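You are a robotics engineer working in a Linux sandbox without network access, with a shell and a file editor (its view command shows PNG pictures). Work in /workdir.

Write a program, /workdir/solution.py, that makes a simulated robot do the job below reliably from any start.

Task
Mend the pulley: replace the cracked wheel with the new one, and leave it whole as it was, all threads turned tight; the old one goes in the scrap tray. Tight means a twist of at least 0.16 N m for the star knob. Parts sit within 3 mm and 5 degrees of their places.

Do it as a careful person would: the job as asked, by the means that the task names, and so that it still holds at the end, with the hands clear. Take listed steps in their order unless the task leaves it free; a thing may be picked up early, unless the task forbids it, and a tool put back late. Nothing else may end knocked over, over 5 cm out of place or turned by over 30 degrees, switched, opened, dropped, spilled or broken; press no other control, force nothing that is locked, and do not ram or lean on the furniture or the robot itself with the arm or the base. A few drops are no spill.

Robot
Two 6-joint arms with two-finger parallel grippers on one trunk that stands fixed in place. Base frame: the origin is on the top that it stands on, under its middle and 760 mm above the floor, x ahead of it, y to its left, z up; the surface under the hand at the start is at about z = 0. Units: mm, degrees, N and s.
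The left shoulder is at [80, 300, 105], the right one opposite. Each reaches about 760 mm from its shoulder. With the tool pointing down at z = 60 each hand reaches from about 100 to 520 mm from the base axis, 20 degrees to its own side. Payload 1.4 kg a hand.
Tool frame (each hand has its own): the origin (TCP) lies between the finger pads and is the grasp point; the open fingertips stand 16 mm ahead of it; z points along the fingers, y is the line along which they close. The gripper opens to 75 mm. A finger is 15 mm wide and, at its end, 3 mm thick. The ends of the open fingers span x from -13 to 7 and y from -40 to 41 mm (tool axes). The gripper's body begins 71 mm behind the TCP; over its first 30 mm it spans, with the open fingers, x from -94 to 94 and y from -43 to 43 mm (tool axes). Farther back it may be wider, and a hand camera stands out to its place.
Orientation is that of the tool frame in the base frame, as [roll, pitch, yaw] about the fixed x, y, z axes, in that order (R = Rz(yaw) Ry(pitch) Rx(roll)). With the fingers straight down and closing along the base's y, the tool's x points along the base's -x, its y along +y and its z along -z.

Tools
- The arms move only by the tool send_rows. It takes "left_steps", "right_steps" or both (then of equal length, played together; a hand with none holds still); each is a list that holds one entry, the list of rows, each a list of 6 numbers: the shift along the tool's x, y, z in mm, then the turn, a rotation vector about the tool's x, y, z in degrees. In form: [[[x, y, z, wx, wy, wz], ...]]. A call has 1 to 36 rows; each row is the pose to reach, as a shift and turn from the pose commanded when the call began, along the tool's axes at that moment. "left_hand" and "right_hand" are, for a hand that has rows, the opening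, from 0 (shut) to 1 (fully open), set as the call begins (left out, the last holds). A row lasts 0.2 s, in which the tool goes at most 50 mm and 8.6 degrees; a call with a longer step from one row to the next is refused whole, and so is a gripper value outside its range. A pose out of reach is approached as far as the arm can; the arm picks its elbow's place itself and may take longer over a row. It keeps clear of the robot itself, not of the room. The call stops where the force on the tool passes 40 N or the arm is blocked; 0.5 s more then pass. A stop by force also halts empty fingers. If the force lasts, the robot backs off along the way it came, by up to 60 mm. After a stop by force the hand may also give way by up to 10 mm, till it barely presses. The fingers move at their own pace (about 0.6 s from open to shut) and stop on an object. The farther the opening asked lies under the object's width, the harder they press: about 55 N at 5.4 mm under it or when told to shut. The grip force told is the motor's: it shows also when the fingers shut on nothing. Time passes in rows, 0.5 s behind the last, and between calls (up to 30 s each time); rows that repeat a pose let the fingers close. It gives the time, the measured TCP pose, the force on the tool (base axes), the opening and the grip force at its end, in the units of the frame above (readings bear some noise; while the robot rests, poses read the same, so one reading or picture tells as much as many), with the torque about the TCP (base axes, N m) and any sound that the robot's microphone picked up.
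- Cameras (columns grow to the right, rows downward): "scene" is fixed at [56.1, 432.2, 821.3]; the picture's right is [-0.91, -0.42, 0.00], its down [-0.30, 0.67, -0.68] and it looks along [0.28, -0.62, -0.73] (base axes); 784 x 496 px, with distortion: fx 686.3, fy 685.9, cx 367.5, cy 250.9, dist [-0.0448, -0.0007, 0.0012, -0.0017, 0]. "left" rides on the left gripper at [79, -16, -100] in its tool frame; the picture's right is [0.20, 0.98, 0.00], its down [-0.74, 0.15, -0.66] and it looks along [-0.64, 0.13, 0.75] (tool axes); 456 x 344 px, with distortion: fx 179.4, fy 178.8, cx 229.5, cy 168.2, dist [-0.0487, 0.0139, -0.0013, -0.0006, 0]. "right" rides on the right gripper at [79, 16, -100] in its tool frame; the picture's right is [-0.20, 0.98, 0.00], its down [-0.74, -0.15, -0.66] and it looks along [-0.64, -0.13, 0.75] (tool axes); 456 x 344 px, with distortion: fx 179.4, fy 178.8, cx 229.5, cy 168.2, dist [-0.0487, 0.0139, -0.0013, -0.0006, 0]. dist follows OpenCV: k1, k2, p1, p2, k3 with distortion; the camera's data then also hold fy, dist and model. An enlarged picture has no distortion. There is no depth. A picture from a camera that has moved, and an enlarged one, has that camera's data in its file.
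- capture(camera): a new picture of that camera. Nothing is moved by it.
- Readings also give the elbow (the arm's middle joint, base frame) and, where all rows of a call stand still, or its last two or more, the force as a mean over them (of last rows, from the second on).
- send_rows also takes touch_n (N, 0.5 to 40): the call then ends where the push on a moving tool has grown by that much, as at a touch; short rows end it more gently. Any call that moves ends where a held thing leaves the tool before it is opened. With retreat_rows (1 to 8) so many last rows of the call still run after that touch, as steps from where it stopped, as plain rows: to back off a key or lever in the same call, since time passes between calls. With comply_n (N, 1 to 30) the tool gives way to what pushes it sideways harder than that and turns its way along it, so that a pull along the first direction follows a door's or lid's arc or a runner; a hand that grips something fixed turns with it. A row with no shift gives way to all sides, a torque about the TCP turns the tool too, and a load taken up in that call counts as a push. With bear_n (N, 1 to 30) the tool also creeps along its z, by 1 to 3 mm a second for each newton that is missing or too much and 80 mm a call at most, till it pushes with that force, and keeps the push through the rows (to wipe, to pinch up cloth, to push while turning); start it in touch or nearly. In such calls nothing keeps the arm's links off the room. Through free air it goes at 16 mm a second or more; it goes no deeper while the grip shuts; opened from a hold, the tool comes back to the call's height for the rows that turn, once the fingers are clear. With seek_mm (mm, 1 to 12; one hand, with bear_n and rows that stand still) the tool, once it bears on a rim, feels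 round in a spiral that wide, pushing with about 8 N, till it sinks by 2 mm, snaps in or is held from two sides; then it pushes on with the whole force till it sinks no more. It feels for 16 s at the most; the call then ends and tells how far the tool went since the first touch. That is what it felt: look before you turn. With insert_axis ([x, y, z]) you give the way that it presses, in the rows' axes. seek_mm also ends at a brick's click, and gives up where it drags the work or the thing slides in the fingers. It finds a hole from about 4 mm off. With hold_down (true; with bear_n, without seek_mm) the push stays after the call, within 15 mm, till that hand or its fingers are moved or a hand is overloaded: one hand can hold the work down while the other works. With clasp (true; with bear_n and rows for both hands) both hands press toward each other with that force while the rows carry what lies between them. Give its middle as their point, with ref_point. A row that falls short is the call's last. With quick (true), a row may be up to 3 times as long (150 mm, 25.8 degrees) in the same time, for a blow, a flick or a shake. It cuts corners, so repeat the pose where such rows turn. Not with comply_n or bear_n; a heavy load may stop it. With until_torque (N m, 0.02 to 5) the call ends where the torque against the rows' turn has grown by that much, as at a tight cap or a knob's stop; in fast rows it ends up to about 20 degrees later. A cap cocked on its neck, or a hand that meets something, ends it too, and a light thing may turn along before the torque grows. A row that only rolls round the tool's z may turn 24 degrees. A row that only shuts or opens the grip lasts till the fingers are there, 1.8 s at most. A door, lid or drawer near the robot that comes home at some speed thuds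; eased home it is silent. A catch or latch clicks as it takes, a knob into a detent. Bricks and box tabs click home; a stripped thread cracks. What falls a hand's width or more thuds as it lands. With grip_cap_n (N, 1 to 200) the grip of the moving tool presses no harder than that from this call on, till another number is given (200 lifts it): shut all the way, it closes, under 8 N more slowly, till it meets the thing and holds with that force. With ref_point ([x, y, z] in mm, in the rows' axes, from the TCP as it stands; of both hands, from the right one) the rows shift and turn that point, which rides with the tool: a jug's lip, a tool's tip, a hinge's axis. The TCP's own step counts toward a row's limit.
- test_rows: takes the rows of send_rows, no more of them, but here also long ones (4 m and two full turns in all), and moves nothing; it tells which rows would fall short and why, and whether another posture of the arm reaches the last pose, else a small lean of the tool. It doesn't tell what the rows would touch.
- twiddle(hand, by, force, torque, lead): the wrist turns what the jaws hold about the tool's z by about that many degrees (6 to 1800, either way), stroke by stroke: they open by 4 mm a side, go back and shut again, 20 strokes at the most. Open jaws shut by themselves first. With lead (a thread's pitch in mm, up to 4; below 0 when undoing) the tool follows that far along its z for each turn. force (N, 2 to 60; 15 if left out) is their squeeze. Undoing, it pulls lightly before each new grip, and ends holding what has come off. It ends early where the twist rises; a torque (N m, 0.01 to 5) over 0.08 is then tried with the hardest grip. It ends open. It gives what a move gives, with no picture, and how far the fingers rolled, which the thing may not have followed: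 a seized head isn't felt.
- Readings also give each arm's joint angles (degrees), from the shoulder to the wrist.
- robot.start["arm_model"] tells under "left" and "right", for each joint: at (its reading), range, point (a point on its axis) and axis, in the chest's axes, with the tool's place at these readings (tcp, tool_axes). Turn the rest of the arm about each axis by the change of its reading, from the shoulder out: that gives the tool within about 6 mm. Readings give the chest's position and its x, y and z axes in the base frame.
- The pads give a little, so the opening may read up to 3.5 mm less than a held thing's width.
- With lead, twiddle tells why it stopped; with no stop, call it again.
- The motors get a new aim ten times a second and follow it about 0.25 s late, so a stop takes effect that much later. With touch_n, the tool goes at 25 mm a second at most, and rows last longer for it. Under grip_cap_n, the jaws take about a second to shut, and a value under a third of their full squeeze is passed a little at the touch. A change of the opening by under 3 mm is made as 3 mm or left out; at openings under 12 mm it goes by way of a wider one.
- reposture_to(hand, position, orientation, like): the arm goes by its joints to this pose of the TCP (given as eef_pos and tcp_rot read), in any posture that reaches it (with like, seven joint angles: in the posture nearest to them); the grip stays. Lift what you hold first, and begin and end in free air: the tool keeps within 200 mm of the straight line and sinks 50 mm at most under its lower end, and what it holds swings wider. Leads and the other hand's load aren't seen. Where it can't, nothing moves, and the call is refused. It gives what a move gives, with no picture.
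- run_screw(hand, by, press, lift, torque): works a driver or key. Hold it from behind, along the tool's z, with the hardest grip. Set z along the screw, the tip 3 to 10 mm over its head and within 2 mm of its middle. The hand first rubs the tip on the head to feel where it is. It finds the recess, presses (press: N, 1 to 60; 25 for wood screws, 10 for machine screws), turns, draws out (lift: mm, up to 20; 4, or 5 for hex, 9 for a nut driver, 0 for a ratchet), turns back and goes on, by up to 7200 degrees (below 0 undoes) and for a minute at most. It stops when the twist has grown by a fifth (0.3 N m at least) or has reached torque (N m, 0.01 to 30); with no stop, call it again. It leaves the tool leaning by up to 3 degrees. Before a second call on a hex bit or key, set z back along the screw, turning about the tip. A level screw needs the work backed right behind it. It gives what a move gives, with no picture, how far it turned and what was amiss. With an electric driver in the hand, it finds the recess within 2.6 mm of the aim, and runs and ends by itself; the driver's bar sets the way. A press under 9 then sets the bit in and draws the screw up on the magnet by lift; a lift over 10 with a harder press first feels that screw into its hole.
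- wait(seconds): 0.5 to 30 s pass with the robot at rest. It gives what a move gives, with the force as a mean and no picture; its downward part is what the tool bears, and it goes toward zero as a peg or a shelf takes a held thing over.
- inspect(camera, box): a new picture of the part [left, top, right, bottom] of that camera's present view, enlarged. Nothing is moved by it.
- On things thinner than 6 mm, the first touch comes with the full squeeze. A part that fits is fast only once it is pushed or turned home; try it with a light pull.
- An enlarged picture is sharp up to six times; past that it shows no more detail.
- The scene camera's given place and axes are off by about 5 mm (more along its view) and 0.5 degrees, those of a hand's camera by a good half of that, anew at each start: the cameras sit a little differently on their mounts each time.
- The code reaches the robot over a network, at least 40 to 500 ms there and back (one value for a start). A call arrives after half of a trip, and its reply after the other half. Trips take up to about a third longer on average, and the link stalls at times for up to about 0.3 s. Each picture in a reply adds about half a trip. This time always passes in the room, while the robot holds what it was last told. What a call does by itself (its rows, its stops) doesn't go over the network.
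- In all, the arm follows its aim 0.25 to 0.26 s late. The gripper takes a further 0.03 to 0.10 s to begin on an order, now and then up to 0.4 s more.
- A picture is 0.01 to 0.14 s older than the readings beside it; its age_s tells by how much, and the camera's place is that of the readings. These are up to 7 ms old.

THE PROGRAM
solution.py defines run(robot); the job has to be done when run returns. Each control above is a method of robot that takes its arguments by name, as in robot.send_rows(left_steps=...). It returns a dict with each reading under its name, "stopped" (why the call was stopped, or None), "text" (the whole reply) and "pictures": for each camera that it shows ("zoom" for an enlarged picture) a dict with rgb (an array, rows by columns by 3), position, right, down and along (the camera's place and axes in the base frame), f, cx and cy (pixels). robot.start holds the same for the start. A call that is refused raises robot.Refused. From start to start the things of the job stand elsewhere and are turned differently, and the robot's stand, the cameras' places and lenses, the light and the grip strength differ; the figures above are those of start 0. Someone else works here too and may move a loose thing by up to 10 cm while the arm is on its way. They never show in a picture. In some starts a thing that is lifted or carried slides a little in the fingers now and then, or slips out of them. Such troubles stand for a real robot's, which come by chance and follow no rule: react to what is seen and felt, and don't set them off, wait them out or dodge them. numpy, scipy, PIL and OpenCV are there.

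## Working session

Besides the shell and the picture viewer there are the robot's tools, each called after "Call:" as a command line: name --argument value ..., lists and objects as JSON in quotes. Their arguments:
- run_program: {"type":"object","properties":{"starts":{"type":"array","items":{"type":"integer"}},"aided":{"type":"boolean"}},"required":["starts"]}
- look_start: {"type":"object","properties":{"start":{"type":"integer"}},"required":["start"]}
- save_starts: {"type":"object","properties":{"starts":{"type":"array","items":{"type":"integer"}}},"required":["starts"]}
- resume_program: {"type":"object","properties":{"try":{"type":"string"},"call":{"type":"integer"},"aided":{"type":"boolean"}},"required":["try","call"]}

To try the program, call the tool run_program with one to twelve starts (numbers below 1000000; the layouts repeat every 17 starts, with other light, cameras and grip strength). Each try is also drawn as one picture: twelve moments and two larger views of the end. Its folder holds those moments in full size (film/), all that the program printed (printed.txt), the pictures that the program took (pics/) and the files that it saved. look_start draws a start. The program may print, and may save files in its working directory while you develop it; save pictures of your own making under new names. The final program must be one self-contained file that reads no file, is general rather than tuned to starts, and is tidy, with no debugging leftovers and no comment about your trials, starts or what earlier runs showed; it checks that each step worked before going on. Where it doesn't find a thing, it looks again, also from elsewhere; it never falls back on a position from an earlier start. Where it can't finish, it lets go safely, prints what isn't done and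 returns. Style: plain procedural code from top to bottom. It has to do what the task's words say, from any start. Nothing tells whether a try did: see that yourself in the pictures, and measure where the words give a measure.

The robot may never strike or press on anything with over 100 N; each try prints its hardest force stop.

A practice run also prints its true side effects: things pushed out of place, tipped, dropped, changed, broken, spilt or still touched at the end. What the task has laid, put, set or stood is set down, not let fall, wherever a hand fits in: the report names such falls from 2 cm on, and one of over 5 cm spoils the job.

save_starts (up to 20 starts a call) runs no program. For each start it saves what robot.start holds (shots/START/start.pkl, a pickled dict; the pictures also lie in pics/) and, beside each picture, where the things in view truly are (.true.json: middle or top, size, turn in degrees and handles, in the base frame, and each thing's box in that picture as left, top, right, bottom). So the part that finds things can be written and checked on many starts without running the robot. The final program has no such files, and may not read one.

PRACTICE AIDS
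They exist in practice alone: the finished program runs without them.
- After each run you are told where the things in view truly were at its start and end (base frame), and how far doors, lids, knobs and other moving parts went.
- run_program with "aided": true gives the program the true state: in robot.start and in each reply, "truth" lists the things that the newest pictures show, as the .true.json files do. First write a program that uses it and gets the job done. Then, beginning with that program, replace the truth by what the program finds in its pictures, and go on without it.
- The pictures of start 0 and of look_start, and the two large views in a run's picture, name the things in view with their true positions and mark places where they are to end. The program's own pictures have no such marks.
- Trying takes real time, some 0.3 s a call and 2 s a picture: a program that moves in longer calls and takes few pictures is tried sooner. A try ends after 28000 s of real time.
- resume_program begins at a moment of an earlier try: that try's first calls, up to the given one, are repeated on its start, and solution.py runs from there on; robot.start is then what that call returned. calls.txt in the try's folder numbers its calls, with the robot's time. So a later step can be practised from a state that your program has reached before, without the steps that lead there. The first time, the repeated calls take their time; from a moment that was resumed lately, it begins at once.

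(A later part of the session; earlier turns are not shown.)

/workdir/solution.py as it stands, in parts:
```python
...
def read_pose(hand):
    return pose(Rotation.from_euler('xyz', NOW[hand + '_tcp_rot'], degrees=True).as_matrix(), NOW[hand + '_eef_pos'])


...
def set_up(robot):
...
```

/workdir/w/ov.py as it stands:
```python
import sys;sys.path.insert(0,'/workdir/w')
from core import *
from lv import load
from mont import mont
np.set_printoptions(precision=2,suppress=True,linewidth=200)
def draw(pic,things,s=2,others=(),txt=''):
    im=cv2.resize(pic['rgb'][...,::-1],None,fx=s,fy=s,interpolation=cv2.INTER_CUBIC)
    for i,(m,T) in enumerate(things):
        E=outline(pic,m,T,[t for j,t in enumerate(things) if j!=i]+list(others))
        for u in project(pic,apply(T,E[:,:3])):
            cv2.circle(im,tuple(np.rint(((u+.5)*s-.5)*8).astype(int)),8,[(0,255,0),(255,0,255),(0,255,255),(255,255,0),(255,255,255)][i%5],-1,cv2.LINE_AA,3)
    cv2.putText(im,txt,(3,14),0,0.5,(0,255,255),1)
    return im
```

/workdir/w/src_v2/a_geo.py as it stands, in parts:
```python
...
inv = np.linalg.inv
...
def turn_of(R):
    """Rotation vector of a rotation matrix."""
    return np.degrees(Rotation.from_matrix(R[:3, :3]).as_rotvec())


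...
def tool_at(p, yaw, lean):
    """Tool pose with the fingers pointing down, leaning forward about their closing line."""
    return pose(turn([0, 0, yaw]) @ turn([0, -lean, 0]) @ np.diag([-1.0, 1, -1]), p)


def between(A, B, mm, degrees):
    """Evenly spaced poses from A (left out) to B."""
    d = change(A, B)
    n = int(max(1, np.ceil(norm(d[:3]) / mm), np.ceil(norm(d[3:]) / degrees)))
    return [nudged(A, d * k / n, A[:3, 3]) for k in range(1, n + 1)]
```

```bash
cd /workdir; ls runs/017_start121 runs/017_start121/film; cat w/pv.py; grep -n "DROP\|MISHAP" runs/017_start126/trace.txt; tail -60 runs/017_start126/trace.txt | cut -c1-200 | head -5
```

```text
runs/017_start121:
arm.pkl
calls.txt
cp_0.pkl
cp_1.pkl
cp_2.pkl
cp_3.pkl
film
film.png
log.pkl
pics
printed.txt
sent.pkl
solution.py
trace.txt

runs/017_start121/film:
00_0s.png
01_47s.png
02_87s.png
03_131s.png
04_192s.png
05_279s.png
06_352s.png
07_491s.png
08_679s.png
09_850s.png
10_994s.png
11_1113s.png
# pv.py cols scale RUN:start/idx,idx ... : logged fits of several tries
from ov import *
import core
ims=[]
for arg in sys.argv[3:]:
  run,idx=arg.split('/');L=load(run)
  for i in map(int,idx.split(',')):
    l=L[i];pic=l['pic'];th=[];txt=f"{run} {i} {l['cam']} "
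    for n,T,q,g,S in l['fits']:
        core.SEATED.clear();core.SEATED.update(S);th.append((form_of(n),T));txt+=f'{n} {q:.2f} '
    o=[(fingers(l['now'][l['cam']+'_finger_gap']),pic['tool'])] if 'tool' in pic else []
    im=draw(pic,th,2 if pic['rgb'].shape[1]<500 else 1,o,'');cv2.putText(im,txt,(3,24),0,0.9,(0,255,255),2);ims.append(im)
mont(ims,'/workdir/w/a.png',int(sys.argv[1]),float(sys.argv[2]))
275: 154  422.6    DROP knob [184.4 42.5 114.3 -95.5 0.7]
277: 157  430.4   MISHAP the knob slipped out of the fingers
360: 213  531.4    DROP cover [165.8 -3.3 101.6 -87. 0.2]
362: 216  538.4   MISHAP the cover slipped out of the fingers
 254  649.0   best_of cover [63] 0.36 [114.8 -82.9 74.8] t20 0.33 [ 230. -253.3 54.1] t6
 255  649.0    best_of cover [64] 0.23 [ 111.9 -125.6 90.7] t13 0.21 [123.7 -66.9 40.5] t23
 256  649.0    best_of cover [65] 0.16 [ 230.7 -252.6 50.3] t5 0.15 [ 231.6 -252.6 49. ] t5
 257  649.0    best_of cover [66] 0.19 [ 252.7 -116.4 22.6] t44 0.18 [ 239.2 -128.1 45.9] t83
 257  649.0   travel right [ 260.1 -300.1 170. 0. 20. 0. ] 75
```

View /workdir/start0/pics/000_scene.png

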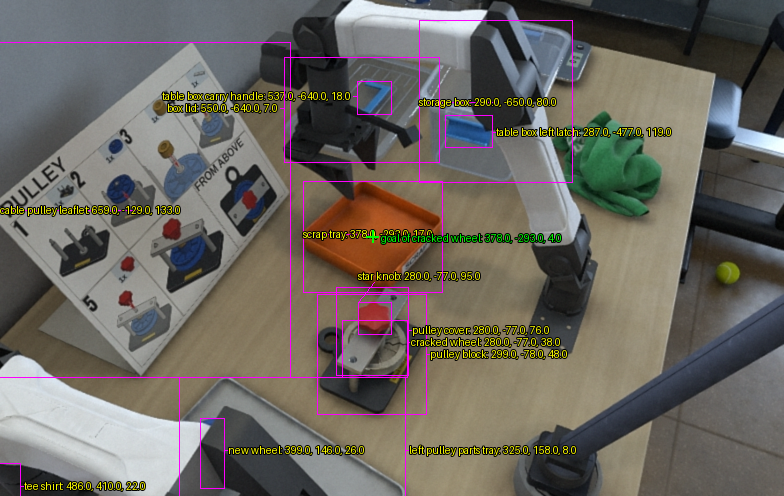

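```bash
cd /workdir; sed -n 360,400p runs/017_start126/trace.txt | cut -c1-200; cd w; python3 pv.py 3 0.6 017:121/57,58,59 017:126/45,46,47
```

```text
 213  531.4    DROP cover [165.8 -3.3 101.6 -87. 0.2]
 216  538.4    . l [158.7 -1.3 116.3 -86.1 20.3 -2.3] e [-5.8 -2.8 -0.1 -0.4 2.2 -0.4] F -2.5 0.3 -0.7 Tz -0.02 g 13.3
 216  538.4   MISHAP the cover slipped out of the fingers
 216  538.4  find cover
 216  538.4   travel left [260.1 299.9 170. 0. 20. 0. ] 75
 217  543.3    . l [262.5 300.1 168.8 0.4 20.1 0.1] e [ 2.4 0.2 -1.2 0.1 -0.1 0.4] F 0.5 -0.5 -0.3 Tz 0.01 g 74.7
 217  543.3   travel right [130.2 -89.3 170. 71.6 20. 0. ] 75
 218  547.6    . r [133.1 -91.6 170.2 71.1 19.6 -0.2] e [ 2.9 -2.2 0.2 -0.4 -0.1 -0.6] F -0.5 -1.3 -1.5 Tz -0.06 g 75.1
 219  547.6   best_of cover [42] 0.55 [161.8 110.5 39.3] t11 0.42 [205.6 36.1 19.6] t17
 220  547.6    best_of cover [43] 0.37 [158. 96.5 49.1] t7 0.31 [148.8 56.4 79. ] t18
 220  547.6    travel right [204.5 19.4 170. 121.1 20. 0. ] 75
 221  556.3     . r [205.8 22.2 170.8 120.8 19.8 -0.4] e [ 1.2 2.7 0.8 -0. -0.4 -0.4] F -1.7 -2.6 -1.6 Tz -0.01 g 75.1
 222  556.3    best_of cover [44] 0.15 [153.5 51.3 72.1] t31 0.13 [162.7 51.3 81.7] t28
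 222  556.3   travel right [130.2 -89.3 170. 71.6 20. 0. ] 75
 223  561.8    . r [128.9 -87. 169.9 72.2 20.4 0.1] e [-1.3 2.3 -0.1 0.4 -0. 0.6] F 1.5 1.5 1.7 Tz 0.07 g 75.1
 224  561.8    best_of cover [45] 0.18 [132.8 -19.2 53.1] t30 0.17 [213.3 45.7 12.2] t19
 225  561.8    best_of cover [46] 0.37 [166.3 188.6 27.1] t20 0.34 [160.1 156.5 45.5] t22
 225  561.8    travel right [202.2 54.2 170. 122.7 20. 0. ] 75
 226  569.7     . r [203.8 51.8 170.7 122.3 19.8 -0.6] e [ 1.6 -2.3 0.6 0.2 -0.6 -0.7] F -1.9 -2.3 -1.6 Tz -0.02 g 75.1
 227  569.7    best_of cover [47] 0.19 [198.7 99.7 77.5] t26 0.14 [201.3 134.9 85.9] t19
 227  569.7   travel right [ 260.1 -300.1 170. 0. 20. 0. ] 75
 228  577.5    . r [ 258.8 -299.8 170. 0.5 20.4 0.2] e [-1.3 0.3 -0. 0.2 -0.3 0.5] F -0.7 -1.0 0.5 Tz 0.06 g 75.1
 228  577.5   travel left [130.8 81.7 170. -72. 20. 0. ] 75
 229  581.9    . l [128.9 83.8 169. -71.4 19.5 -0. ] e [-2. 2.1 -1. 0.5 0.2 0.6] F 0.1 0.6 -0.8 Tz 0.01 g 74.7
 230  581.9   best_of cover [48] 0.45 [212.1 -36.3 21.8] t3 0.43 [269.4 -86.4 23.7] t6
 231  581.9    best_of cover [49] 0.27 [204.5 -92.7 23.7] t8 0.19 [157. 31.4 139.6] t41
 232  581.9    best_of cover [50] 0.41 [ 284.5 -100.9 12.8] t2 0.38 [ 298.9 -108.5 7.1] t4
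 232  581.9    travel left [ 299.5 2.6 170. -105.8 20. 0. ] 75
 233  593.9     . l [ 301.5 -0.6 171.8 -105.3 20.3 0.5] e [ 2. -3.1 1.7 -0.4 -0.4 0.6] F -1.8 2.1 -2.2 Tz 0.02 g 74.7
 234  593.9    best_of cover [51] 0.27 [ 300. -108.8 -0.8] t12 0.23 [ 275.8 -104.3 2.9] t12
 234  593.9   travel left [130.8 81.7 170. -72. 20. 0. ] 75
 235  599.9    . l [129.3 79. 170.5 -72.6 20.4 -0.5] e [-1.5 -2.7 0.5 -0.5 0.4 -0.8] F 1.2 -1.1 0.7 Tz -0.02 g 74.7
 236  599.9    best_of cover [52] 0.22 [187.5 -47.5 85.1] t35 0.20 [178.7 -46.5 66.6] t17
 237  599.9   best_of cover [53] 0.37 [ 212.3 -115.2 9.9] t8 0.36 [ 276.6 -101. 12.8] t2
 238  599.9    best_of cover [54] 0.42 [199.1 -73.8 41.2] t27 0.21 [215.1 -96.1 16.2] t25
 238  599.9    travel left [ 236.5 8.1 170. -114.6 20. 0. ] 75
 239  609.9     . l [ 237.8 10.7 169.6 -114.1 19.8 0.3] e [ 1.2 2.7 -0.4 0.1 -0.3 0.6] F 0.8 -2.1 1.3 Tz 0.0 g 74.7
 240  609.9    best_of cover [55] 0.15 [229.5 -93.9 66.2] t21 0.15 [233.7 -87.9 80.3] t17
 240  609.9   travel left [139. 84.5 170. -69.9 20. 0. ] 75
 241  615.4    . l [138.8 82.4 170.6 -70.2 20.4 -0.1] e [-0.2 -2.1 0.6 -0.4 -0. -0.4] F 1.4 -1.4 1.7 Tz -0.03 g 74.7
 242  615.4    best_of cover [56] 0.36 [ 282.8 -101.9 11.2] t1 0.28 [ 290.6 -103.1 10.5] t8
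```

View /workdir/w/a.png

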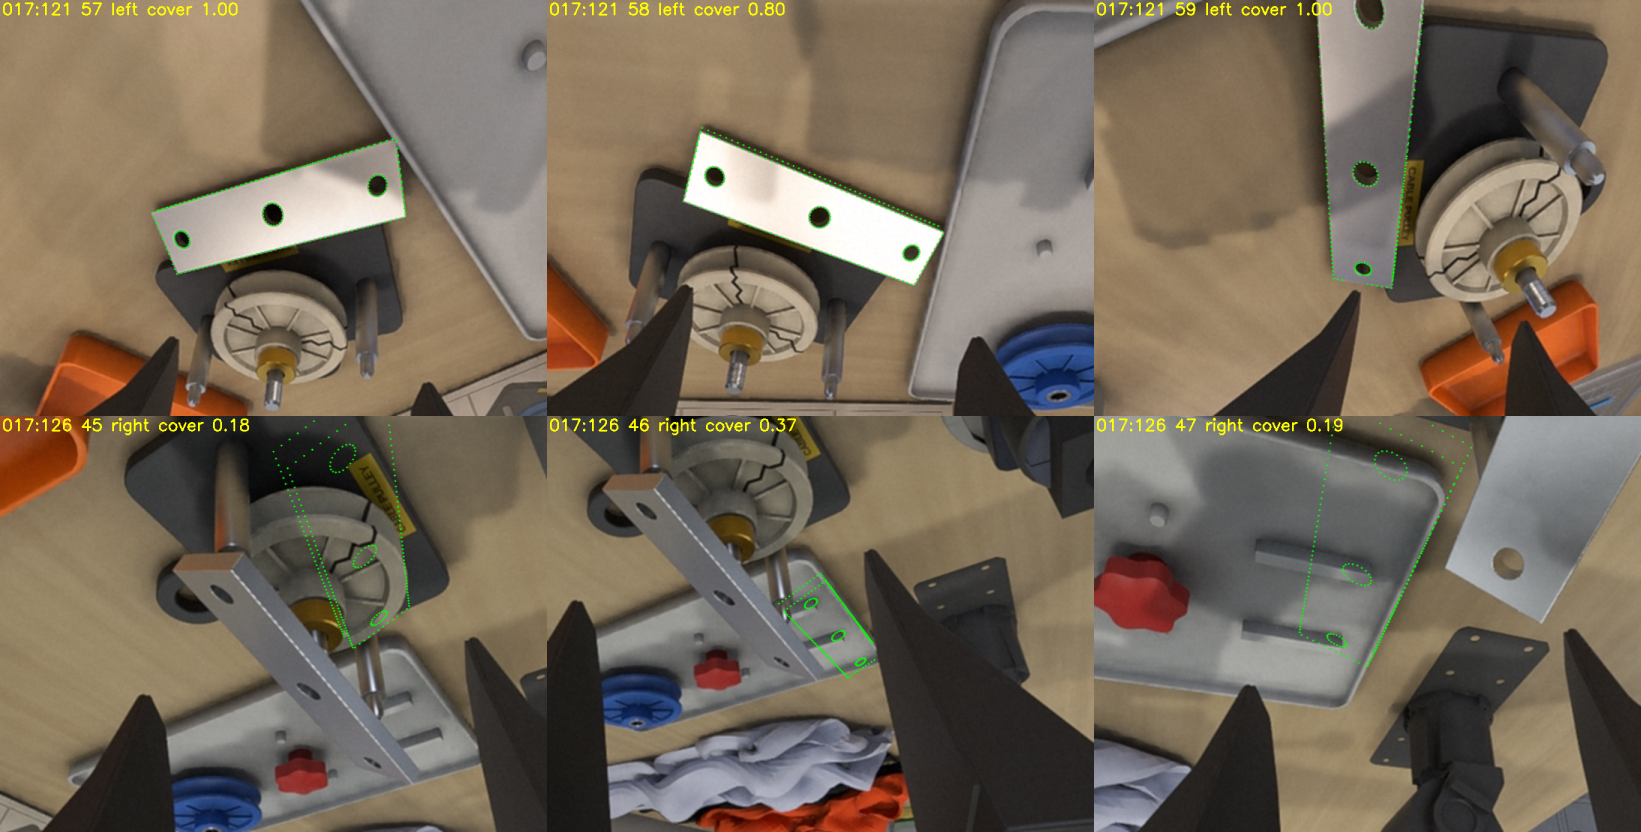

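```bash
cd /workdir; for s in 119 122; do echo == $s; grep -n "DROP\|MISHAP" runs/017_start$s/trace.txt | head -20; done
```

```text
== 119
277: 158  396.8    DROP knob [ 276. -35.4 113.3 -104.2 1.3]
284: 164  409.4   MISHAP the knob slipped out of the fingers
418: 252  548.7    DROP spacer [276.5 -78.9 113. -94.1 0.4]
420: 255  554.8   MISHAP the spacer slipped out of the fingers
465: 282  620.7  MISHAP the parts tray is not where it was
== 122
321: 188  436.9    DROP cover [277.6 44.2 119.5 -77.6 0.5]
323: 191  443.8   MISHAP the cover slipped out of the fingers
403: 243  529.2    DROP spacer [292.9 13.3 87.9 -76.2 0.3]
405: 246  535.7   MISHAP the spacer slipped out of the fingers
494: 307  639.7    DROP old wheel [293.8 15.5 65.7 -76.2 0.1]
496: 310  646.1   MISHAP the old wheel slipped out of the fingers
591: 370  754.6    DROP new wheel [343.2 180.3 41.5 -6.9 1. ]
593: 373  761.0   MISHAP the new wheel slipped out of the fingers
699: 442  870.0    DROP spacer [ 305.1 147.5 47. -147.3 1.4]
701: 445  876.2   MISHAP the spacer slipped out of the fingers
740: 467  925.0   MISHAP the block is not where it was
759: 474  944.0   MISHAP the block is not where it was
778: 481  962.6   MISHAP the block is not where it was
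797: 488  981.2   MISHAP the block is not where it was
816: 495  998.9   MISHAP the block is not where it was
835: 502 1016.6   MISHAP the block is not where it was
854: 509 1035.7   MISHAP the block is not where it was
873: 516 1054.3   MISHAP the block is not where it was
892: 523 1072.2   MISHAP the block is not where it was
911: 530 1090.9   MISHAP the block is not where it was
```

```bash
cd /workdir; sed -n 418,466p runs/017_start119/trace.txt | cut -c1-200; echo; sed -n 699,742p runs/017_start122/trace.txt | cut -c1-200
```

```text
 252  548.7    DROP spacer [276.5 -78.9 113. -94.1 0.4]
 255  554.8    . l [276.2 -76.3 131. -64.2 19.5 0.5] e [ 2.5 -1.7 -3.8 0. -0.1 0.5] F 0.5 -1.6 0.7 Tz 0.01 g 0.0
 255  554.8   MISHAP the spacer slipped out of the fingers
 255  554.8  find spacer
 255  554.8   travel left [259.9 299.8 170. 0. 20. 0. ] 75
 256  560.2    . l [265. 300. 168.7 0.3 20.3 0.2] e [ 5.1 0.4 -1.3 0.2 -0.3 0.4] F 1.4 0.6 1.9 Tz 0.03 g 74.8
 256  560.2   travel right [ 213.4 -142.5 170. 45.8 20. 0. ] 75
 257  563.5    . r [ 207.6 -143.5 168.6 45. 19.4 0.3] e [-5.9 -1.1 -1.3 -0.2 0.6 -0.7] F -1.4 -0.4 -1.0 Tz -0.01 g 75.0
 259  563.5    best_of spacer [49] 0.40 [227.2 -86.8 23.2] t68 0.29 [ 214.2 -102. 50.1] t56
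 259  563.5    travel right [137.9 -97.6 170. 6.9 20. 0. ] 75
 260  567.9     . r [139.9 -94.9 171.2 7.4 19.7 0.5] e [2.1 2.7 1.1 0.4 0.4 0.7] F 0.4 -1.0 -1.5 Tz 0.02 g 75.0
 261  567.9    best_of spacer [50] 0.24 [190.4 -79.4 59.7] t61 0.22 [194.2 -79.2 57.2] t54
 261  567.9   travel right [ 213.4 -142.5 170. 45.8 20. 0. ] 75
 262  571.6    . r [ 212. -146.3 167.8 45. 19.1 -0.1] e [-1.3 -4. -2.2 -0.7 0.5 -0.8] F -1.2 -0.9 -0.8 Tz -0.05 g 75.0
 263  571.6    best_of spacer [51] 0.90 [364.1 27.3 9.5] t1 0.90 [365.6 28.8 8.1] t1
 263  571.6    travel right [269.4 18.9 170. 2.1 20. -0. ] 75
 264  576.9     . r [271. 22.2 173.9 2.4 19.9 0.6] e [1.6 3.5 3.8 0.5 0.2 0.5] F -2.2 -3.4 -2.6 Tz 0.01 g 75.0
 265  576.9    best_of spacer [52] 0.95 [365.2 32.8 11.9] t1 0.94 [367.3 32.8 9.6] t1
 265  576.9   => examine right spacer [325.3 -11. 39. 0. 0. ] [365.2 32.9 5.9 -2.7 1.1]
 265  576.9  take left spacer
 265  576.9   => grasp left spacer (1.38, [361.5 33.7 24.9 -18.1 20.2 1.1])
 265  576.9   travel right [ 259.9 -300.2 170. 0. 20. 0. ] 75
 266  586.3    . r [ 260.1 -302. 168.6 -0.8 19.6 -0.2] e [ 0.2 -1.8 -1.4 -0.2 0.4 -0.8] F 0.2 0.8 0.6 Tz -0.02 g 75.0
 266  586.3   reach_for left spacer [361.5 33.7 24.9 -18.1 20.2 1.1]
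 266  586.3    travel left [361.5 33.7 24.9 -18.1 20.2 1.1] 47
 267  592.1     . l [356.8 32.4 57.9 -18.5 19.8 0.9] e [-4.6 -1.6 1.7 -0.2 0.4 -0.5] F 0.4 0.2 1.2 Tz -0.04 g 47.1
 268  592.1    fit #53 left spacer 0.85 [366.2 31.7 -2.2 -2.7 0.8] d [ 1. -1.2 -8.1 -0.2 0.2 0. ]
 268  592.1    close_in left [362.5 32.5 16.9 -18.1 20.2 1.1]
 269  594.4     . l [360.8 32.3 36.9 -18.1 19.9 0.9] e [ 0. -0.2 -0.5 -0.2 0.3 -0.5] F -1.4 0.1 0.2 Tz 0.01 g 47.1
 270  596.0     . l [362.5 32.2 26.9 -18. 19.9 0.8] e [ 0.5 -0.5 -0.5 -0.3 0.3 -0.4] F -0.4 0.0 1.5 Tz -0.01 g 47.1
 271  597.3     . l [362.4 32.5 21.6 -18. 19.9 0.9] e [ 0.4 -0.5 -0.8 -0.2 0.2 -0.4] F 0.5 -0.4 0.8 Tz -0.01 g 47.1
 272  598.5     . l [362.8 32.3 20.1 -18. 20. 0.8] e [ 0.7 -0.7 0.2 -0.4 0.1 -0.4] F -0.7 0.4 1.7 Tz 0.04 g 47.1
 273  599.7     . l [362.6 32.6 19.6 -17.9 20. 0.7] e [ 0.8 -0.5 2.2 -0.4 0.1 -0.3] F -0.8 -2.0 11.5 Tz 0.06 g 46.9
 274  600.9     . l [362.5 32.2 20. -18. 20.1 0.8] e [ 0.8 -0.9 -0.4 -0.4 -0. -0.4] F -0.3 -1.1 5.1 Tz 0.06 g 47.1
 274  600.9    => close_in 3.18
 275  606.9   . l [363.4 33.7 20. -16.4 20. 1.1] e [ 0.7 1.5 -0. -0.1 -0. 1.3] F -0.6 0.2 5.1 Tz 0.32 g 27.5
 275  606.9   draw_up left 12
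 276  608.0    . l [363.6 33.6 20.4 -16.3 20.1 1. ] e [ 0.8 1.5 -1.7 -0.2 -0.1 1.3] F -1.8 2.3 0.0 Tz 0.32 g 27.5
 277  609.7    . l [362.9 33. 21.3 -16.2 20. 0.7] e [ 0.1 0.9 -2.9 -0.4 0.1 1.3] F 1.3 -0.2 -1.2 Tz 0.22 g 26.6
 278  611.4    . l [360.7 32.4 22.6 -16.4 19.4 0.4] e [-2.1 0.2 -3.5 -0.5 0.8 1. ] F -2.6 1.5 -4.7 Tz 0.18 g 26.4
 279  612.6    . l [360. 32. 24.4 -16.4 19.1 0.4] e [-2.7 -0.3 -3.7 -0.5 1.1 1. ] F -2.6 0.5 -4.5 Tz 0.16 g 26.4
 280  613.8    . l [360. 32. 26.6 -16.4 19. 0.4] e [-2.8 -0.3 -5.6 -0.5 1.2 1. ] F -2.1 1.1 -5.8 Tz 0.2 g 26.4
 280  613.8   => draw_up True
 280  613.8  set_down left spacer parts tray
 280  613.8   travel left [ 331.6 94.3 41.5 -122.7 19.9 0.2]
 281  620.7    . l [ 328. 101.5 70.6 -120.1 19.3 -2.1] e [-4.2 7.1 -3.3 1.7 1.6 1.8] F -2.5 0.9 -5.2 Tz 0.18 g 26.6
 282  620.7   fit #54 left parts tray 0.15 [325.9 119.5 -1.5 -88.8 1.2] d [ 7.2 -35.5 1.7 0.6 -0.2 10.5]
 282  620.7  MISHAP the parts tray is not where it was
 282  620.7  find parts tray

 442  870.0    DROP spacer [ 305.1 147.5 47. -147.3 1.4]
 445  876.2    . l [297.5 152.1 63.6 -27.2 20.1 -0.3] e [ 1.9 0.3 -2.4 -0. -0. -0.1] F 0.0 0.2 -0.4 Tz 0.0 g 0.0
 445  876.2   MISHAP the spacer slipped out of the fingers
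 445  876.2  find spacer
 445  876.2   travel right [ 259.9 -300.1 170. 0. 20. 0. ] 75
 446  880.0    . r [ 266.7 -295.1 170.2 -0.3 20.5 0.7] e [ 6.7 5.1 0.3 0.6 -0.5 -0. ] F -1.4 0.1 -1.0 Tz -0.02 g 75.0
 446  880.0   travel left [225.8 197.2 170. -31.8 20. 0. ] 75
 447  883.3    . l [229.2 194.9 170.9 -31.2 20.3 0.2] e [ 3.6 -2.3 1. 0. -0.4 0.6] F 1.1 -0.7 1.5 Tz 0.02 g 74.8
 449  883.3    best_of spacer [80] 0.84 [298. 151.1 13.6] t1 0.84 [297.1 151.5 14.8] t1
 449  883.3    travel left [210.3 130.8 170. 13. 20. 0. ] 75
 450  889.1     . l [207.8 131.6 168.5 12.6 19.7 -0.3] e [-2.5 0.6 -1.5 -0.3 0.2 -0.5] F 0.3 2.1 -1.2 Tz -0.02 g 74.8
 451  889.1    best_of spacer [81] 0.85 [301.8 148.1 11.5] t1 0.85 [299.9 147.6 13.7] t1
 451  889.1   => examine left spacer [274.1 162.2 39. 0. 0. ] [301.8 148.2 5.5 155. 0.6]
 451  889.1  take left spacer
 451  889.1   => grasp left spacer (4.03, [298.1 148.6 24.5 -10.2 20.2 0.6])
 451  889.1   reach_for left spacer [298.1 148.6 24.5 -10.2 20.2 0.6]
 451  889.1    travel left [298.1 148.6 24.5 -10.2 20.2 0.6] 47
 452  897.6     . l [296.4 151.8 58.5 -10.1 20.1 1.1] e [-1.8 3.1 -1.7 0.6 0. 0.3] F -1.7 0.7 -1.2 Tz 0.01 g 46.8
 453  897.6    fit #82 left spacer 0.99 [302.2 149.4 2.3 155. 0.1] d [ 0.4 1.3 -3.2 -0.6 0.3 -0. ]
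 453  897.6    close_in left [298.5 149.9 21.3 -10.2 20.2 0.6]
 454  899.8     . l [299.8 148.9 41.7 -10.1 20.3 0.6] e [ 1.9 -1.5 1.9 0.5 -0.1 0.1] F -1.3 0.4 0.7 Tz -0.01 g 46.8
 455  901.4     . l [297.5 148.8 31. -10.4 20.2 0.7] e [ 0.7 -2.2 1.7 0.6 -0. -0.2] F -0.4 0.6 0.5 Tz 0.02 g 46.8
 456  902.7     . l [297.5 150.1 26. -10. 20.1 0.4] e [ 0. -1.6 1.6 0.3 0.1 0.1] F -0.3 -0.7 0.1 Tz 0.03 g 46.8
 457  903.9     . l [298.8 149.8 23.9 -9.9 20.2 0.3] e [ 0.7 -1.7 2.2 0.2 0. 0.2] F -0.1 0.7 0.9 Tz 0.05 g 46.8
 458  905.1     . l [298.6 149.7 20.2 -9.9 20.2 0.3] e [ 0.7 -1.8 1.1 0.2 0. 0.2] F -0.3 0.3 1.0 Tz 0.01 g 46.8
 458  905.1    => close_in -1.09
 459  911.2   . l [298.1 148.6 20.2 -9.3 20.3 -0.1] e [-0.5 -1.1 0.1 -0.2 -0.1 0.6] F 0.5 -0.2 1.7 Tz 0.14 g 26.0
 459  911.2   draw_up left 12
 460  912.4    . l [298.2 148.4 20.3 -9.4 20.3 -0.1] e [-0.3 -1.4 -1.8 -0.2 -0.1 0.5] F -1.5 0.2 -4.4 Tz 0.12 g 26.0
 461  913.6    . l [297.8 148.7 21.8 -9.4 20.3 -0.1] e [-0.7 -1.2 -2.3 -0.2 0. 0.5] F 0.9 -0.7 -5.6 Tz 0.12 g 26.0
 462  914.9    . l [298.1 148.7 23.8 -9.4 20.1 0. ] e [-0.4 -1.2 -2.3 -0.1 0.2 0.6] F -0.3 0.8 -4.8 Tz 0.09 g 26.0
 463  916.1    . l [297.8 148.8 25.8 -9.4 20.1 0. ] e [-0.8 -1. -2.3 -0.1 0.2 0.6] F -0.6 -0.1 -5.4 Tz 0.08 g 26.0
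 464  917.5    . l [297.8 149.8 29.4 -9.2 20. 0.1] e [-0.8 -0.1 -2.7 -0. 0.3 0.8] F 0.6 -0.1 -5.1 Tz 0.07 g 26.0
 464  917.5   => draw_up True
 464  917.5  => can_mount left spacer True
 464  917.5  mount left spacer
 464  917.5   travel right [ 203.1 -107. 190.8 53.4 40. -0. ] 75
 465  921.1    . r [ 197. -110.3 190.7 52.7 39.7 1. ] e [-6. -3.4 -0.1 0.2 0.8 -0.1] F 0.6 0.1 0.7 Tz 0.03 g 75.0
 465  921.1   travel left [288.5 15.9 128.8 -51. 20.3 0.1]
 466  925.0    . l [295.1 22.3 134.8 -51.4 19.9 3.2] e [ 6.4 6.5 -0.1 2.2 -2. 0.7] F 1.0 5.0 0.6 Tz 0.01 g 23.5
 467  925.0    fit #83 left block 0.50 [290.1 12.1 -0.2 -76.2 0.5] d [-2.4 -1.2 -1. -0.2 -0.1 0.1]
 467  925.0   MISHAP the block is not where it was
 467  925.0  find block
 467  925.0   travel left [259.9 299.9 170. 0. 20. 0. ] None
```

```bash
cd /workdir/w; python3 pv.py 3 0.6 017:119/52,53,54 017:122/81,82,83
```

```text
(no output)
```

View /workdir/w/a.png

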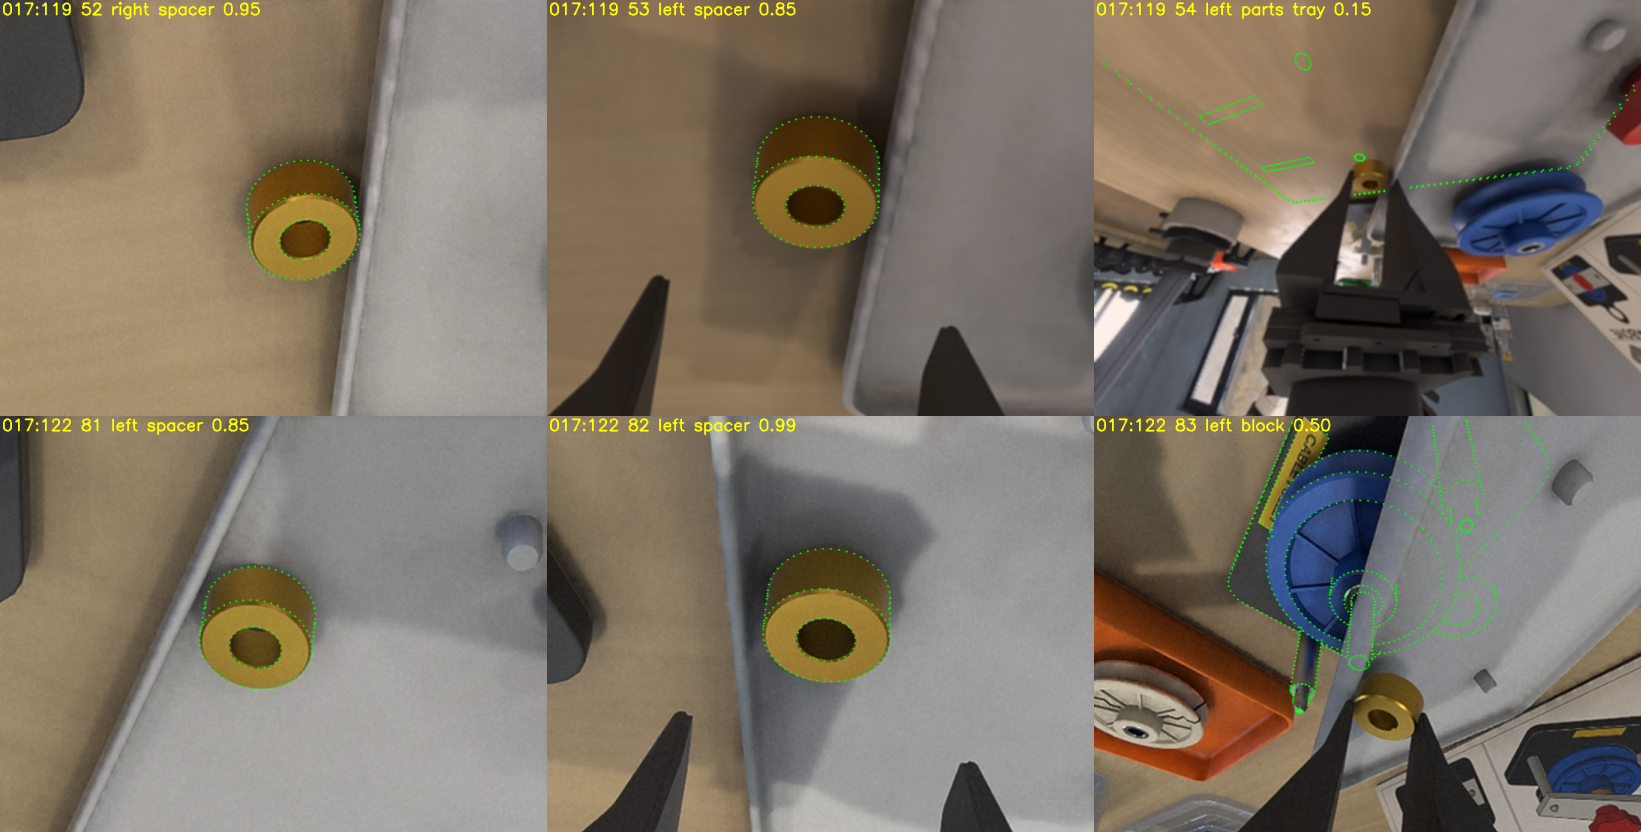

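```bash
cd /workdir; cat > w/t19.py <<'E'
import re,glob,collections
import numpy as np
R=collections.defaultdict(list)
for f in sorted(glob.glob('runs/01[4-7]_start*/trace.txt')):
    L=open(f).read().split('\n');name=None
    for i,l in enumerate(L):
        m=re.search(r' take (left|right) (.*)$',l)
        if m: name=m.group(2);z=None
        m=re.search(r'reach_for \w+ .*\[\s*(\S+)\s+(\S+)\s+(\S+)',l)
        if m: z=float(m.group(3))
        m=re.search(r'draw_up (left|right) (\S+)$',l)
        if m and name:
            g=re.search(r'F (\S+) (\S+) (\S+) Tz (\S+) g (\S+)',L[i-1])
            j=i+1;F=[]
            while '=> draw_up' not in L[j] and 'MISHAP' not in L[j]:
                k=re.search(r'F (\S+) (\S+) (\S+) Tz (\S+) g (\S+)',L[j])
                if k: F.append(float(k.group(3)))
                j+=1
            if g and F: R[name,float(m.group(2))>12.5].append((float(g.group(5)),F[-1],min(F),f[5:17]))
            name=None
for k,v in sorted(R.items()):
    a=np.array([x[:3] for x in v]);print(k,len(v))
    for c,n in enumerate(('gap','Fend','Fmin')): print('   ',n,np.sort(a[:,c]))
E
python3 w/t19.py
```

```text
('cover', False) 33
    gap [35.5 35.6 35.6 35.7 35.7 35.7 35.7 35.7 35.7 35.7 35.7 35.7 35.7 35.7
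 35.7 35.7 35.7 35.7 35.7 35.7 35.8 35.8 35.8 35.8 35.8 35.8 35.8 35.8
 35.8 35.8 35.9 36.  36. ]
    Fend [-4.  -3.2 -3.2 -3.  -2.9 -2.8 -2.8 -2.8 -2.8 -2.7 -2.7 -2.6 -2.6 -2.5
 -2.5 -2.5 -2.4 -2.4 -2.3 -2.2 -2.2 -2.2 -2.1 -2.1 -2.  -1.9 -1.8 -1.8
 -1.7 -1.6 -1.6 -1.6 -0.9]
    Fmin [-4.  -3.5 -3.4 -3.4 -3.3 -3.2 -3.2 -3.2 -3.1 -3.1 -3.1 -3.  -3.  -3.
 -2.9 -2.9 -2.9 -2.9 -2.8 -2.8 -2.8 -2.8 -2.7 -2.7 -2.6 -2.6 -2.6 -2.5
 -2.4 -2.3 -2.3 -2.3 -2.2]
('cover', True) 31
    gap [35.6 35.7 35.7 35.7 35.7 35.7 35.7 35.7 35.7 35.7 35.7 35.7 35.7 35.7
 35.7 35.8 35.8 35.8 35.8 35.8 35.8 35.8 35.8 35.8 35.8 35.8 35.9 35.9
 35.9 35.9 36. ]
    Fend [-3.5 -3.4 -3.2 -3.1 -3.  -2.9 -2.8 -2.7 -2.6 -2.6 -2.5 -2.4 -2.4 -2.4
 -2.4 -2.3 -2.3 -2.2 -2.1 -2.1 -2.  -2.  -1.9 -1.9 -1.9 -1.8 -1.8 -1.7
 -1.5 -0.7  0.1]
    Fmin [-3.7 -3.6 -3.5 -3.5 -3.5 -3.4 -3.3 -3.3 -3.3 -3.3 -3.2 -3.2 -3.1 -3.1
 -3.  -3.  -3.  -2.9 -2.9 -2.9 -2.8 -2.8 -2.8 -2.7 -2.7 -2.6 -2.5 -2.5
 -2.3 -2.3 -2. ]
('knob', False) 39
    gap [40.9 40.9 40.9 40.9 41.  41.  41.1 41.1 41.1 41.1 41.1 41.2 41.2 41.2
 41.3 41.4 41.5 41.5 41.5 41.7 41.8 41.9 42.  42.  42.  42.  42.1 42.1
 42.1 42.2 42.2 42.2 42.2 42.2 42.2 42.2 42.2 42.3 42.5]
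    Fend [-2.5 -2.3 -2.3 -2.2 -2.1 -2.1 -2.  -2.  -1.9 -1.9 -1.8 -1.8 -1.8 -1.8
 -1.8 -1.7 -1.7 -1.6 -1.5 -1.4 -1.4 -1.4 -1.3 -1.3 -1.3 -1.3 -1.3 -1.2
 -1.2 -1.2 -1.2 -1.1 -1.1 -1.  -1.  -0.9 -0.9 -0.9 -0.5]
    Fmin [-2.6 -2.6 -2.6 -2.5 -2.5 -2.5 -2.5 -2.5 -2.4 -2.3 -2.3 -2.2 -2.2 -2.2
 -2.2 -2.1 -2.1 -2.1 -2.1 -2.1 -2.1 -2.1 -2.1 -2.  -2.  -2.  -2.  -1.9
 -1.8 -1.8 -1.8 -1.8 -1.7 -1.7 -1.7 -1.5 -1.5 -1.4 -1.1]
('new wheel', False) 30
    gap [28.1 28.1 28.1 28.1 28.1 28.2 28.2 28.2 28.2 28.2 28.3 28.3 28.4 28.5
 28.5 28.6 28.6 28.6 28.7 28.8 28.8 28.9 29.  29.  29.  29.1 29.2 29.4
 29.4 29.4]
    Fend [-3.6 -3.5 -3.4 -3.2 -3.2 -3.2 -3.1 -3.  -3.  -2.8 -2.8 -2.8 -2.7 -2.7
 -2.7 -2.7 -2.7 -2.7 -2.6 -2.5 -2.5 -2.4 -2.4 -2.3 -2.2 -2.1 -2.  -1.8
 -1.6 -1.4]
    Fmin [-4.1 -4.1 -3.6 -3.6 -3.5 -3.5 -3.5 -3.5 -3.4 -3.2 -3.2 -3.2 -3.2 -3.2
 -3.1 -3.1 -3.1 -3.1 -3.  -3.  -3.  -3.  -3.  -3.  -2.9 -2.9 -2.8 -2.8
 -2.7 -2.4]
('old wheel', True) 29
    gap [28.1 28.2 28.2 28.2 28.3 28.4 28.5 28.5 28.8 28.8 28.8 28.8 28.9 28.9
 28.9 29.  29.  29.2 29.2 29.3 29.3 29.3 29.3 29.3 29.3 29.3 29.4 29.4
 29.5]
    Fend [-3.7 -3.4 -3.4 -3.4 -3.2 -3.1 -3.  -2.9 -2.9 -2.7 -2.7 -2.7 -2.6 -2.5
 -2.5 -2.5 -2.5 -2.4 -2.4 -2.1 -2.1 -1.7 -1.  -0.9 -0.1  0.2  0.9  1.1
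  1.3]
    Fmin [-4.4 -4.2 -4.  -4.  -3.9 -3.8 -3.8 -3.8 -3.7 -3.7 -3.7 -3.7 -3.6 -3.6
 -3.5 -3.5 -3.5 -3.4 -3.4 -3.4 -3.4 -3.4 -3.3 -3.3 -3.3 -3.2 -3.2 -2.9
 -2.7]
('spacer', False) 32
    gap [22.9 22.9 23.  23.  23.  23.1 23.2 23.2 23.4 23.4 23.4 23.4 23.5 23.5
 23.5 23.6 23.8 23.8 23.8 23.8 23.8 23.9 23.9 23.9 23.9 24.  24.  24.
 24.  24.1 26.  27.5]
    Fend [-5.8 -5.1 -2.8 -2.7 -2.6 -2.3 -2.3 -2.2 -2.2 -2.1 -2.  -1.9 -1.9 -1.9
 -1.9 -1.8 -1.8 -1.7 -1.7 -1.6 -1.6 -1.6 -1.4 -1.3 -1.3 -1.3 -1.3 -1.2
 -1.2 -0.8 -0.7 -0.6]
    Fmin [-5.8 -5.6 -2.8 -2.8 -2.7 -2.7 -2.7 -2.7 -2.7 -2.7 -2.6 -2.6 -2.6 -2.5
 -2.4 -2.3 -2.3 -2.3 -2.3 -2.2 -2.2 -2.2 -2.  -2.  -2.  -2.  -1.9 -1.9
 -1.9 -1.8 -1.8 -1.7]
('spacer', True) 30
    gap [23.  23.  23.  23.  23.  23.1 23.1 23.1 23.2 23.3 23.3 23.4 23.7 23.7
 23.8 23.8 23.8 23.8 23.8 23.8 23.8 23.8 23.8 23.9 23.9 23.9 23.9 23.9
 24.1 24.2]
    Fend [-2.8 -2.7 -2.3 -2.3 -2.2 -2.2 -2.1 -2.1 -2.  -2.  -1.9 -1.9 -1.8 -1.8
 -1.8 -1.7 -1.7 -1.6 -1.5 -1.4 -1.3 -1.2 -1.1 -0.7 -0.3 -0.1  0.1  0.2
  0.4  0.5]
    Fmin [-3.1 -2.9 -2.8 -2.8 -2.7 -2.7 -2.7 -2.7 -2.6 -2.6 -2.6 -2.6 -2.5 -2.5
 -2.5 -2.4 -2.4 -2.3 -2.3 -2.3 -2.3 -2.2 -2.2 -2.1 -2.1 -2.1 -2.  -2.
 -1.9 -1.7]
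```

```bash
cd /workdir; cat src/a_geo.py | sed -n 1,85p; cat > w/exp_mast.py <<'E'


def run(robot):
    set_up(robot)
    hand='left';out=[]
    for yaw,lean,z in [(-90,20,20),(-75,20,45),(-60,20,20),(-100,0,20),(-110,-20,20),(-125,-38,30),(-90,-40,30),(-60,-40,30),(-150,20,20),(-30,20,20),(0,20,20),(-90,45,20),(-90,20,120),(-90,20,170),(-60,20,170),(-110,20,170)]:
        for az in (10,45,80):
            u=np.array([np.cos(np.radians(az)),np.sin(np.radians(az)),0])
            poses=[tool_at(u*r+[0,0,z],yaw,lean) for r in range(260,19,-8)]
            first=between(read_pose(hand),poses[0],90,30)[:-1][-5:]
            steps=[inv(read_pose(hand))@T for T in first+poses]
            r=robot.test_rows(left_steps=[[np.r_[D[:3,3],turn_of(D)].tolist() for D in steps]])
            print(yaw,lean,z,az,len(first),{k:v for k,v in r.items() if k!='pictures'})
E
cat src/[a-y]_*.py w/exp_mast.py > solution.py
```

```text
import cv2
import numpy as np
from scipy.ndimage import maximum_filter1d
from scipy.optimize import least_squares
from scipy.spatial.transform import Rotation

inv = np.linalg.inv
norm = np.linalg.norm


# ---------------------------------------------------------------- poses (mm, degrees)

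def turn(v):
    """Rotation matrix of a rotation vector."""
    return cv2.Rodrigues(np.radians(np.asarray(v, float)))[0]


def turn_of(R):
    """Rotation vector of a rotation matrix."""
    return np.degrees(Rotation.from_matrix(R[:3, :3]).as_rotvec())


def pose(R, p):
    T = np.eye(4)
    T[:3, :3], T[:3, 3] = R, p
    return T


def level(p, yaw=0.0):
    return pose(turn([0, 0, yaw]), p)


def apply(T, points):
    return np.asarray(points, float) @ T[:3, :3].T + T[:3, 3]


def raised(T, dz):
    return level([0, 0, dz]) @ T


def nudged(T, x, centre):
    """T turned by x[3:] about centre and shifted by x[:3], in base axes."""
    R = turn(x[3:])
    return pose(R @ T[:3, :3], centre + x[:3] + R @ (T[:3, 3] - centre))


def change(A, B, point=(0, 0, 0)):
    """Shift of a point and turn that lead from pose A to pose B, in base axes."""
    return np.r_[apply(B, point) - apply(A, point), turn_of(B[:3, :3] @ A[:3, :3].T)]


def yaw_of(T):
    return np.degrees(np.arctan2(T[1, 0], T[0, 0]))


def heading(T):
    """Yaw of a tool pose."""
    return np.degrees(np.arctan2(-T[0, 1], T[1, 1]))


def lean_of(T):
    """Forward lean of a tool pose."""
    return np.degrees(np.arctan2(-T[2, 0], -T[2, 2]))


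def tilt_of(T):
    return np.degrees(np.arccos(np.clip(T[2, 2], -1, 1)))


def wrap(angle, period=360):
    return (angle + period / 2) % period - period / 2


def tool_at(p, yaw, lean):
    """Tool pose with the fingers pointing down, leaning forward about their closing line."""
    return pose(turn([0, 0, yaw]) @ turn([0, -lean, 0]) @ np.diag([-1.0, 1, -1]), p)


def between(A, B, mm, degrees):
    """Evenly spaced poses from A (left out) to B."""
    d = change(A, B)
    n = int(max(1, np.ceil(norm(d[:3]) / mm), np.ceil(norm(d[3:]) / degrees)))
    return [nudged(A, d * k / n, A[:3, 3]) for k in range(1, n + 1)]
```

Call:
run_program --starts '[0]'

```text
start 0: the program ran to its end; ended at 9 s after 48 calls; force stops 0; side effects: none; picture: runs/018_start0/film.png
truly, at the start (base frame, mm): pulley block middle [299.0, -78.0, 48.0], turned -93.0 degrees; new wheel middle [399.0, 146.0, 26.0], turned -100.0 degrees; pulley cover middle [280.0, -77.0, 76.0], turned -93.0 degrees; star knob middle [280.0, -77.0, 95.0], turned -93.0 degrees; cracked wheel middle [280.0, -77.0, 38.0], turned -93.0 degrees; scrap tray top [378.0, -293.0, 4.0], turned -102.0 degrees; scrap tray middle [378.0, -293.0, 17.0], turned -102.0 degrees; tee shirt middle [486.0, 410.0, 22.0], its own corners (two of the hem, then the upper outer ends) [[741.0, 296.0, 3.0], [740.0, 459.0, 9.0], [396.0, 505.0, 35.0], [385.0, 303.0, 46.0]], the middle of its top edge [265.0, 414.0, 8.0], 34% lying open; left pulley parts tray middle [325.0, 158.0, 8.0], turned -100.0 degrees; table box left latch middle [287.0, -477.0, 119.0], turned to 148.0 degrees (shut 0.0, open 150.0); cable pulley leaflet middle [659.0, -129.0, 133.0], turned -91.0 degrees; shorts middle [489.0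, 609.0, 10.0], its own corners (two of the hem, then the upper outer ends) [[227.0, 706.0, 2.0], [277.0, 475.0, 2.0], [742.0, 538.0, 14.0], [687.0, 736.0, 2.0]], the middle of its top edge [722.0, 620.0, 6.0], 49% lying open; storage box middle [290.0, -650.0, 80.0], turned -89.0 degrees; table box carry handle middle [537.0, -640.0, 18.0], turned to -0.0 degrees (shut 0.0, open 92.0); box lid middle [550.0, -640.0, 7.0], turned -92.0 degrees; sports vest middle [470.0, 707.0, 37.0], its own corners (two of the hem, then the upper outer ends) [[264.0, 747.0, 2.0], [693.0, 684.0, 9.0], [563.0, 715.0, 41.0], [338.0, 748.0, 40.0]], the middle of its top edge [446.0, 721.0, 72.0], 30% lying open
truly, at the end (base frame, mm): pulley block middle [299.0, -78.0, 48.0], turned -93.0 degrees; new wheel middle [399.0, 146.0, 26.0], turned -100.0 degrees; pulley cover middle [280.0, -77.0, 76.0], turned -93.0 degrees; star knob middle [280.0, -77.0, 95.0], turned -93.0 degrees; cracked wheel middle [280.0, -77.0, 38.0], turned -93.0 degrees; scrap tray top [378.0, -293.0, 4.0], turned -102.0 degrees; scrap tray middle [378.0, -293.0, 17.0], turned -102.0 degrees; tee shirt middle [486.0, 410.0, 22.0], its own corners (two of the hem, then the upper outer ends) [[741.0, 296.0, 3.0], [740.0, 459.0, 9.0], [396.0, 505.0, 35.0], [385.0, 303.0, 46.0]], the middle of its top edge [265.0, 414.0, 8.0], 34% lying open; left pulley parts tray middle [325.0, 158.0, 8.0], turned -100.0 degrees; table box left latch middle [287.0, -477.0, 119.0], turned to 148.0 degrees (shut 0.0, open 150.0); cable pulley leaflet middle [659.0, -129.0, 133.0], turned -91.0 degrees; shorts middle [489.0, 609.0, 10.0], its own corners (two of the hem, then the upper outer ends) [[227.0, 706.0, 2.0], [277.0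, 475.0, 2.0], [742.0, 538.0, 14.0], [687.0, 736.0, 2.0]], the middle of its top edge [722.0, 620.0, 6.0], 49% lying open; storage box middle [290.0, -650.0, 80.0], turned -89.0 degrees; table box carry handle middle [537.0, -640.0, 18.0], turned to -0.0 degrees (shut 0.0, open 92.0); box lid middle [550.0, -640.0, 7.0], turned -92.0 degrees; sports vest middle [470.0, 707.0, 37.0], its own corners (two of the hem, then the upper outer ends) [[264.0, 747.0, 2.0], [693.0, 684.0, 9.0], [563.0, 715.0, 41.0], [338.0, 748.0, 40.0]], the middle of its top edge [446.0, 721.0, 72.0], 30% lying open
truly, parts that move: table box left latch turns from 0 (shut) to 150 (open) degrees: 148 at the start, 148 to 148 on the way, 148 at the end; table box carry handle turns from 0 (shut) to 92 (open) degrees: -0 at the start, -0 to -0 on the way, -0 at the end
pped': None, 'text': "left hand would fall short: row 31, 32, 33 (row 31: the arm would meet the robot's body; short by 9.0 mm and 0.0 degrees; no clear posture reaches the last pose from here)", 'left hand would fall short': "row 31, 32, 33 (row 31: the arm would meet the robot's body; short by 9.0 mm and 0.0 degrees; no clear posture reaches the last pose from here)"}
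-60 20 170 80 3 {'stopped': None, 'text': 'left hand would fall short: row 4, 5, 6, 7, 8, 9, 10, 11, 30, 31, 32, 33, 34 (row 4: joint 4 at its end (1 is at the shoulder); short by 92.0 mm and 16.0 degrees; no clear posture reaches the last pose from here)', 'left hand would fall short': 'row 4, 5, 6, 7, 8, 9, 10, 11, 30, 31, 32, 33, 34 (row 4: joint 4 at its end (1 is at the shoulder); short by 92.0 mm and 16.0 degrees; no clear posture reaches the last pose from here)'}
-110 20 170 10 3 {'stopped': None, 'text': "left hand would fall short: row 32, 33, 34 (row 32: the arm would meet the robot's body; short by 4.0 mm and 0.0 degrees; no clear posture reaches the last pose from here)", 'left hand would fall short': "row 32, 33, 34 (row 32: the arm would meet the robot's body; short by 4.0 mm and 0.0 degrees; no clear posture reaches the last pose from here)"}
-110 20 170 45 3 {'stopped': None, 'text': "left hand would fall short: row 29, 30, 31, 32, 33, 34 (row 29: the arm would meet the robot's body; short by 7.0 mm and 0.0 degrees; no clear posture reaches the last pose from here; it does with the tool turned by [-13.0, 26.0, -7.0] degrees about the base axes)", 'left hand would fall short': "row 29, 30, 31, 32, 33, 34 (row 29: the arm would meet the robot's body; short by 7.0 mm and 0.0 degrees; no clear posture reaches the last pose from here; it does with the tool turned by [-13.0, 26.0, -7.0] degrees about the base axes)"}
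-110 20 170 80 3 {'stopped': None, 'text': 'left hand would fall short: row 3, 4, 5, 6, 7, 8, 9, 10, 11, 12, 13, 28, 29, 30, 31, 32, 33, 34 (row 3: joint 4 at its end (1 is at the shoulder); short by 45.0 mm and 14.0 degrees; no clear posture reaches the last pose from here; it does with the tool turned by [-28.0, 10.0, 0.0] degrees about the base axes)', 'left hand would fall short': 'row 3, 4, 5, 6, 7, 8, 9, 10, 11, 12, 13, 28, 29, 30, 31, 32, 33, 34 (row 3: joint 4 at its end (1 is at the shoulder); short by 45.0 mm and 14.0 degrees; no clear posture reaches the last pose from here; it does with the tool turned by [-28.0, 10.0, 0.0] degrees about the base axes)'}
```

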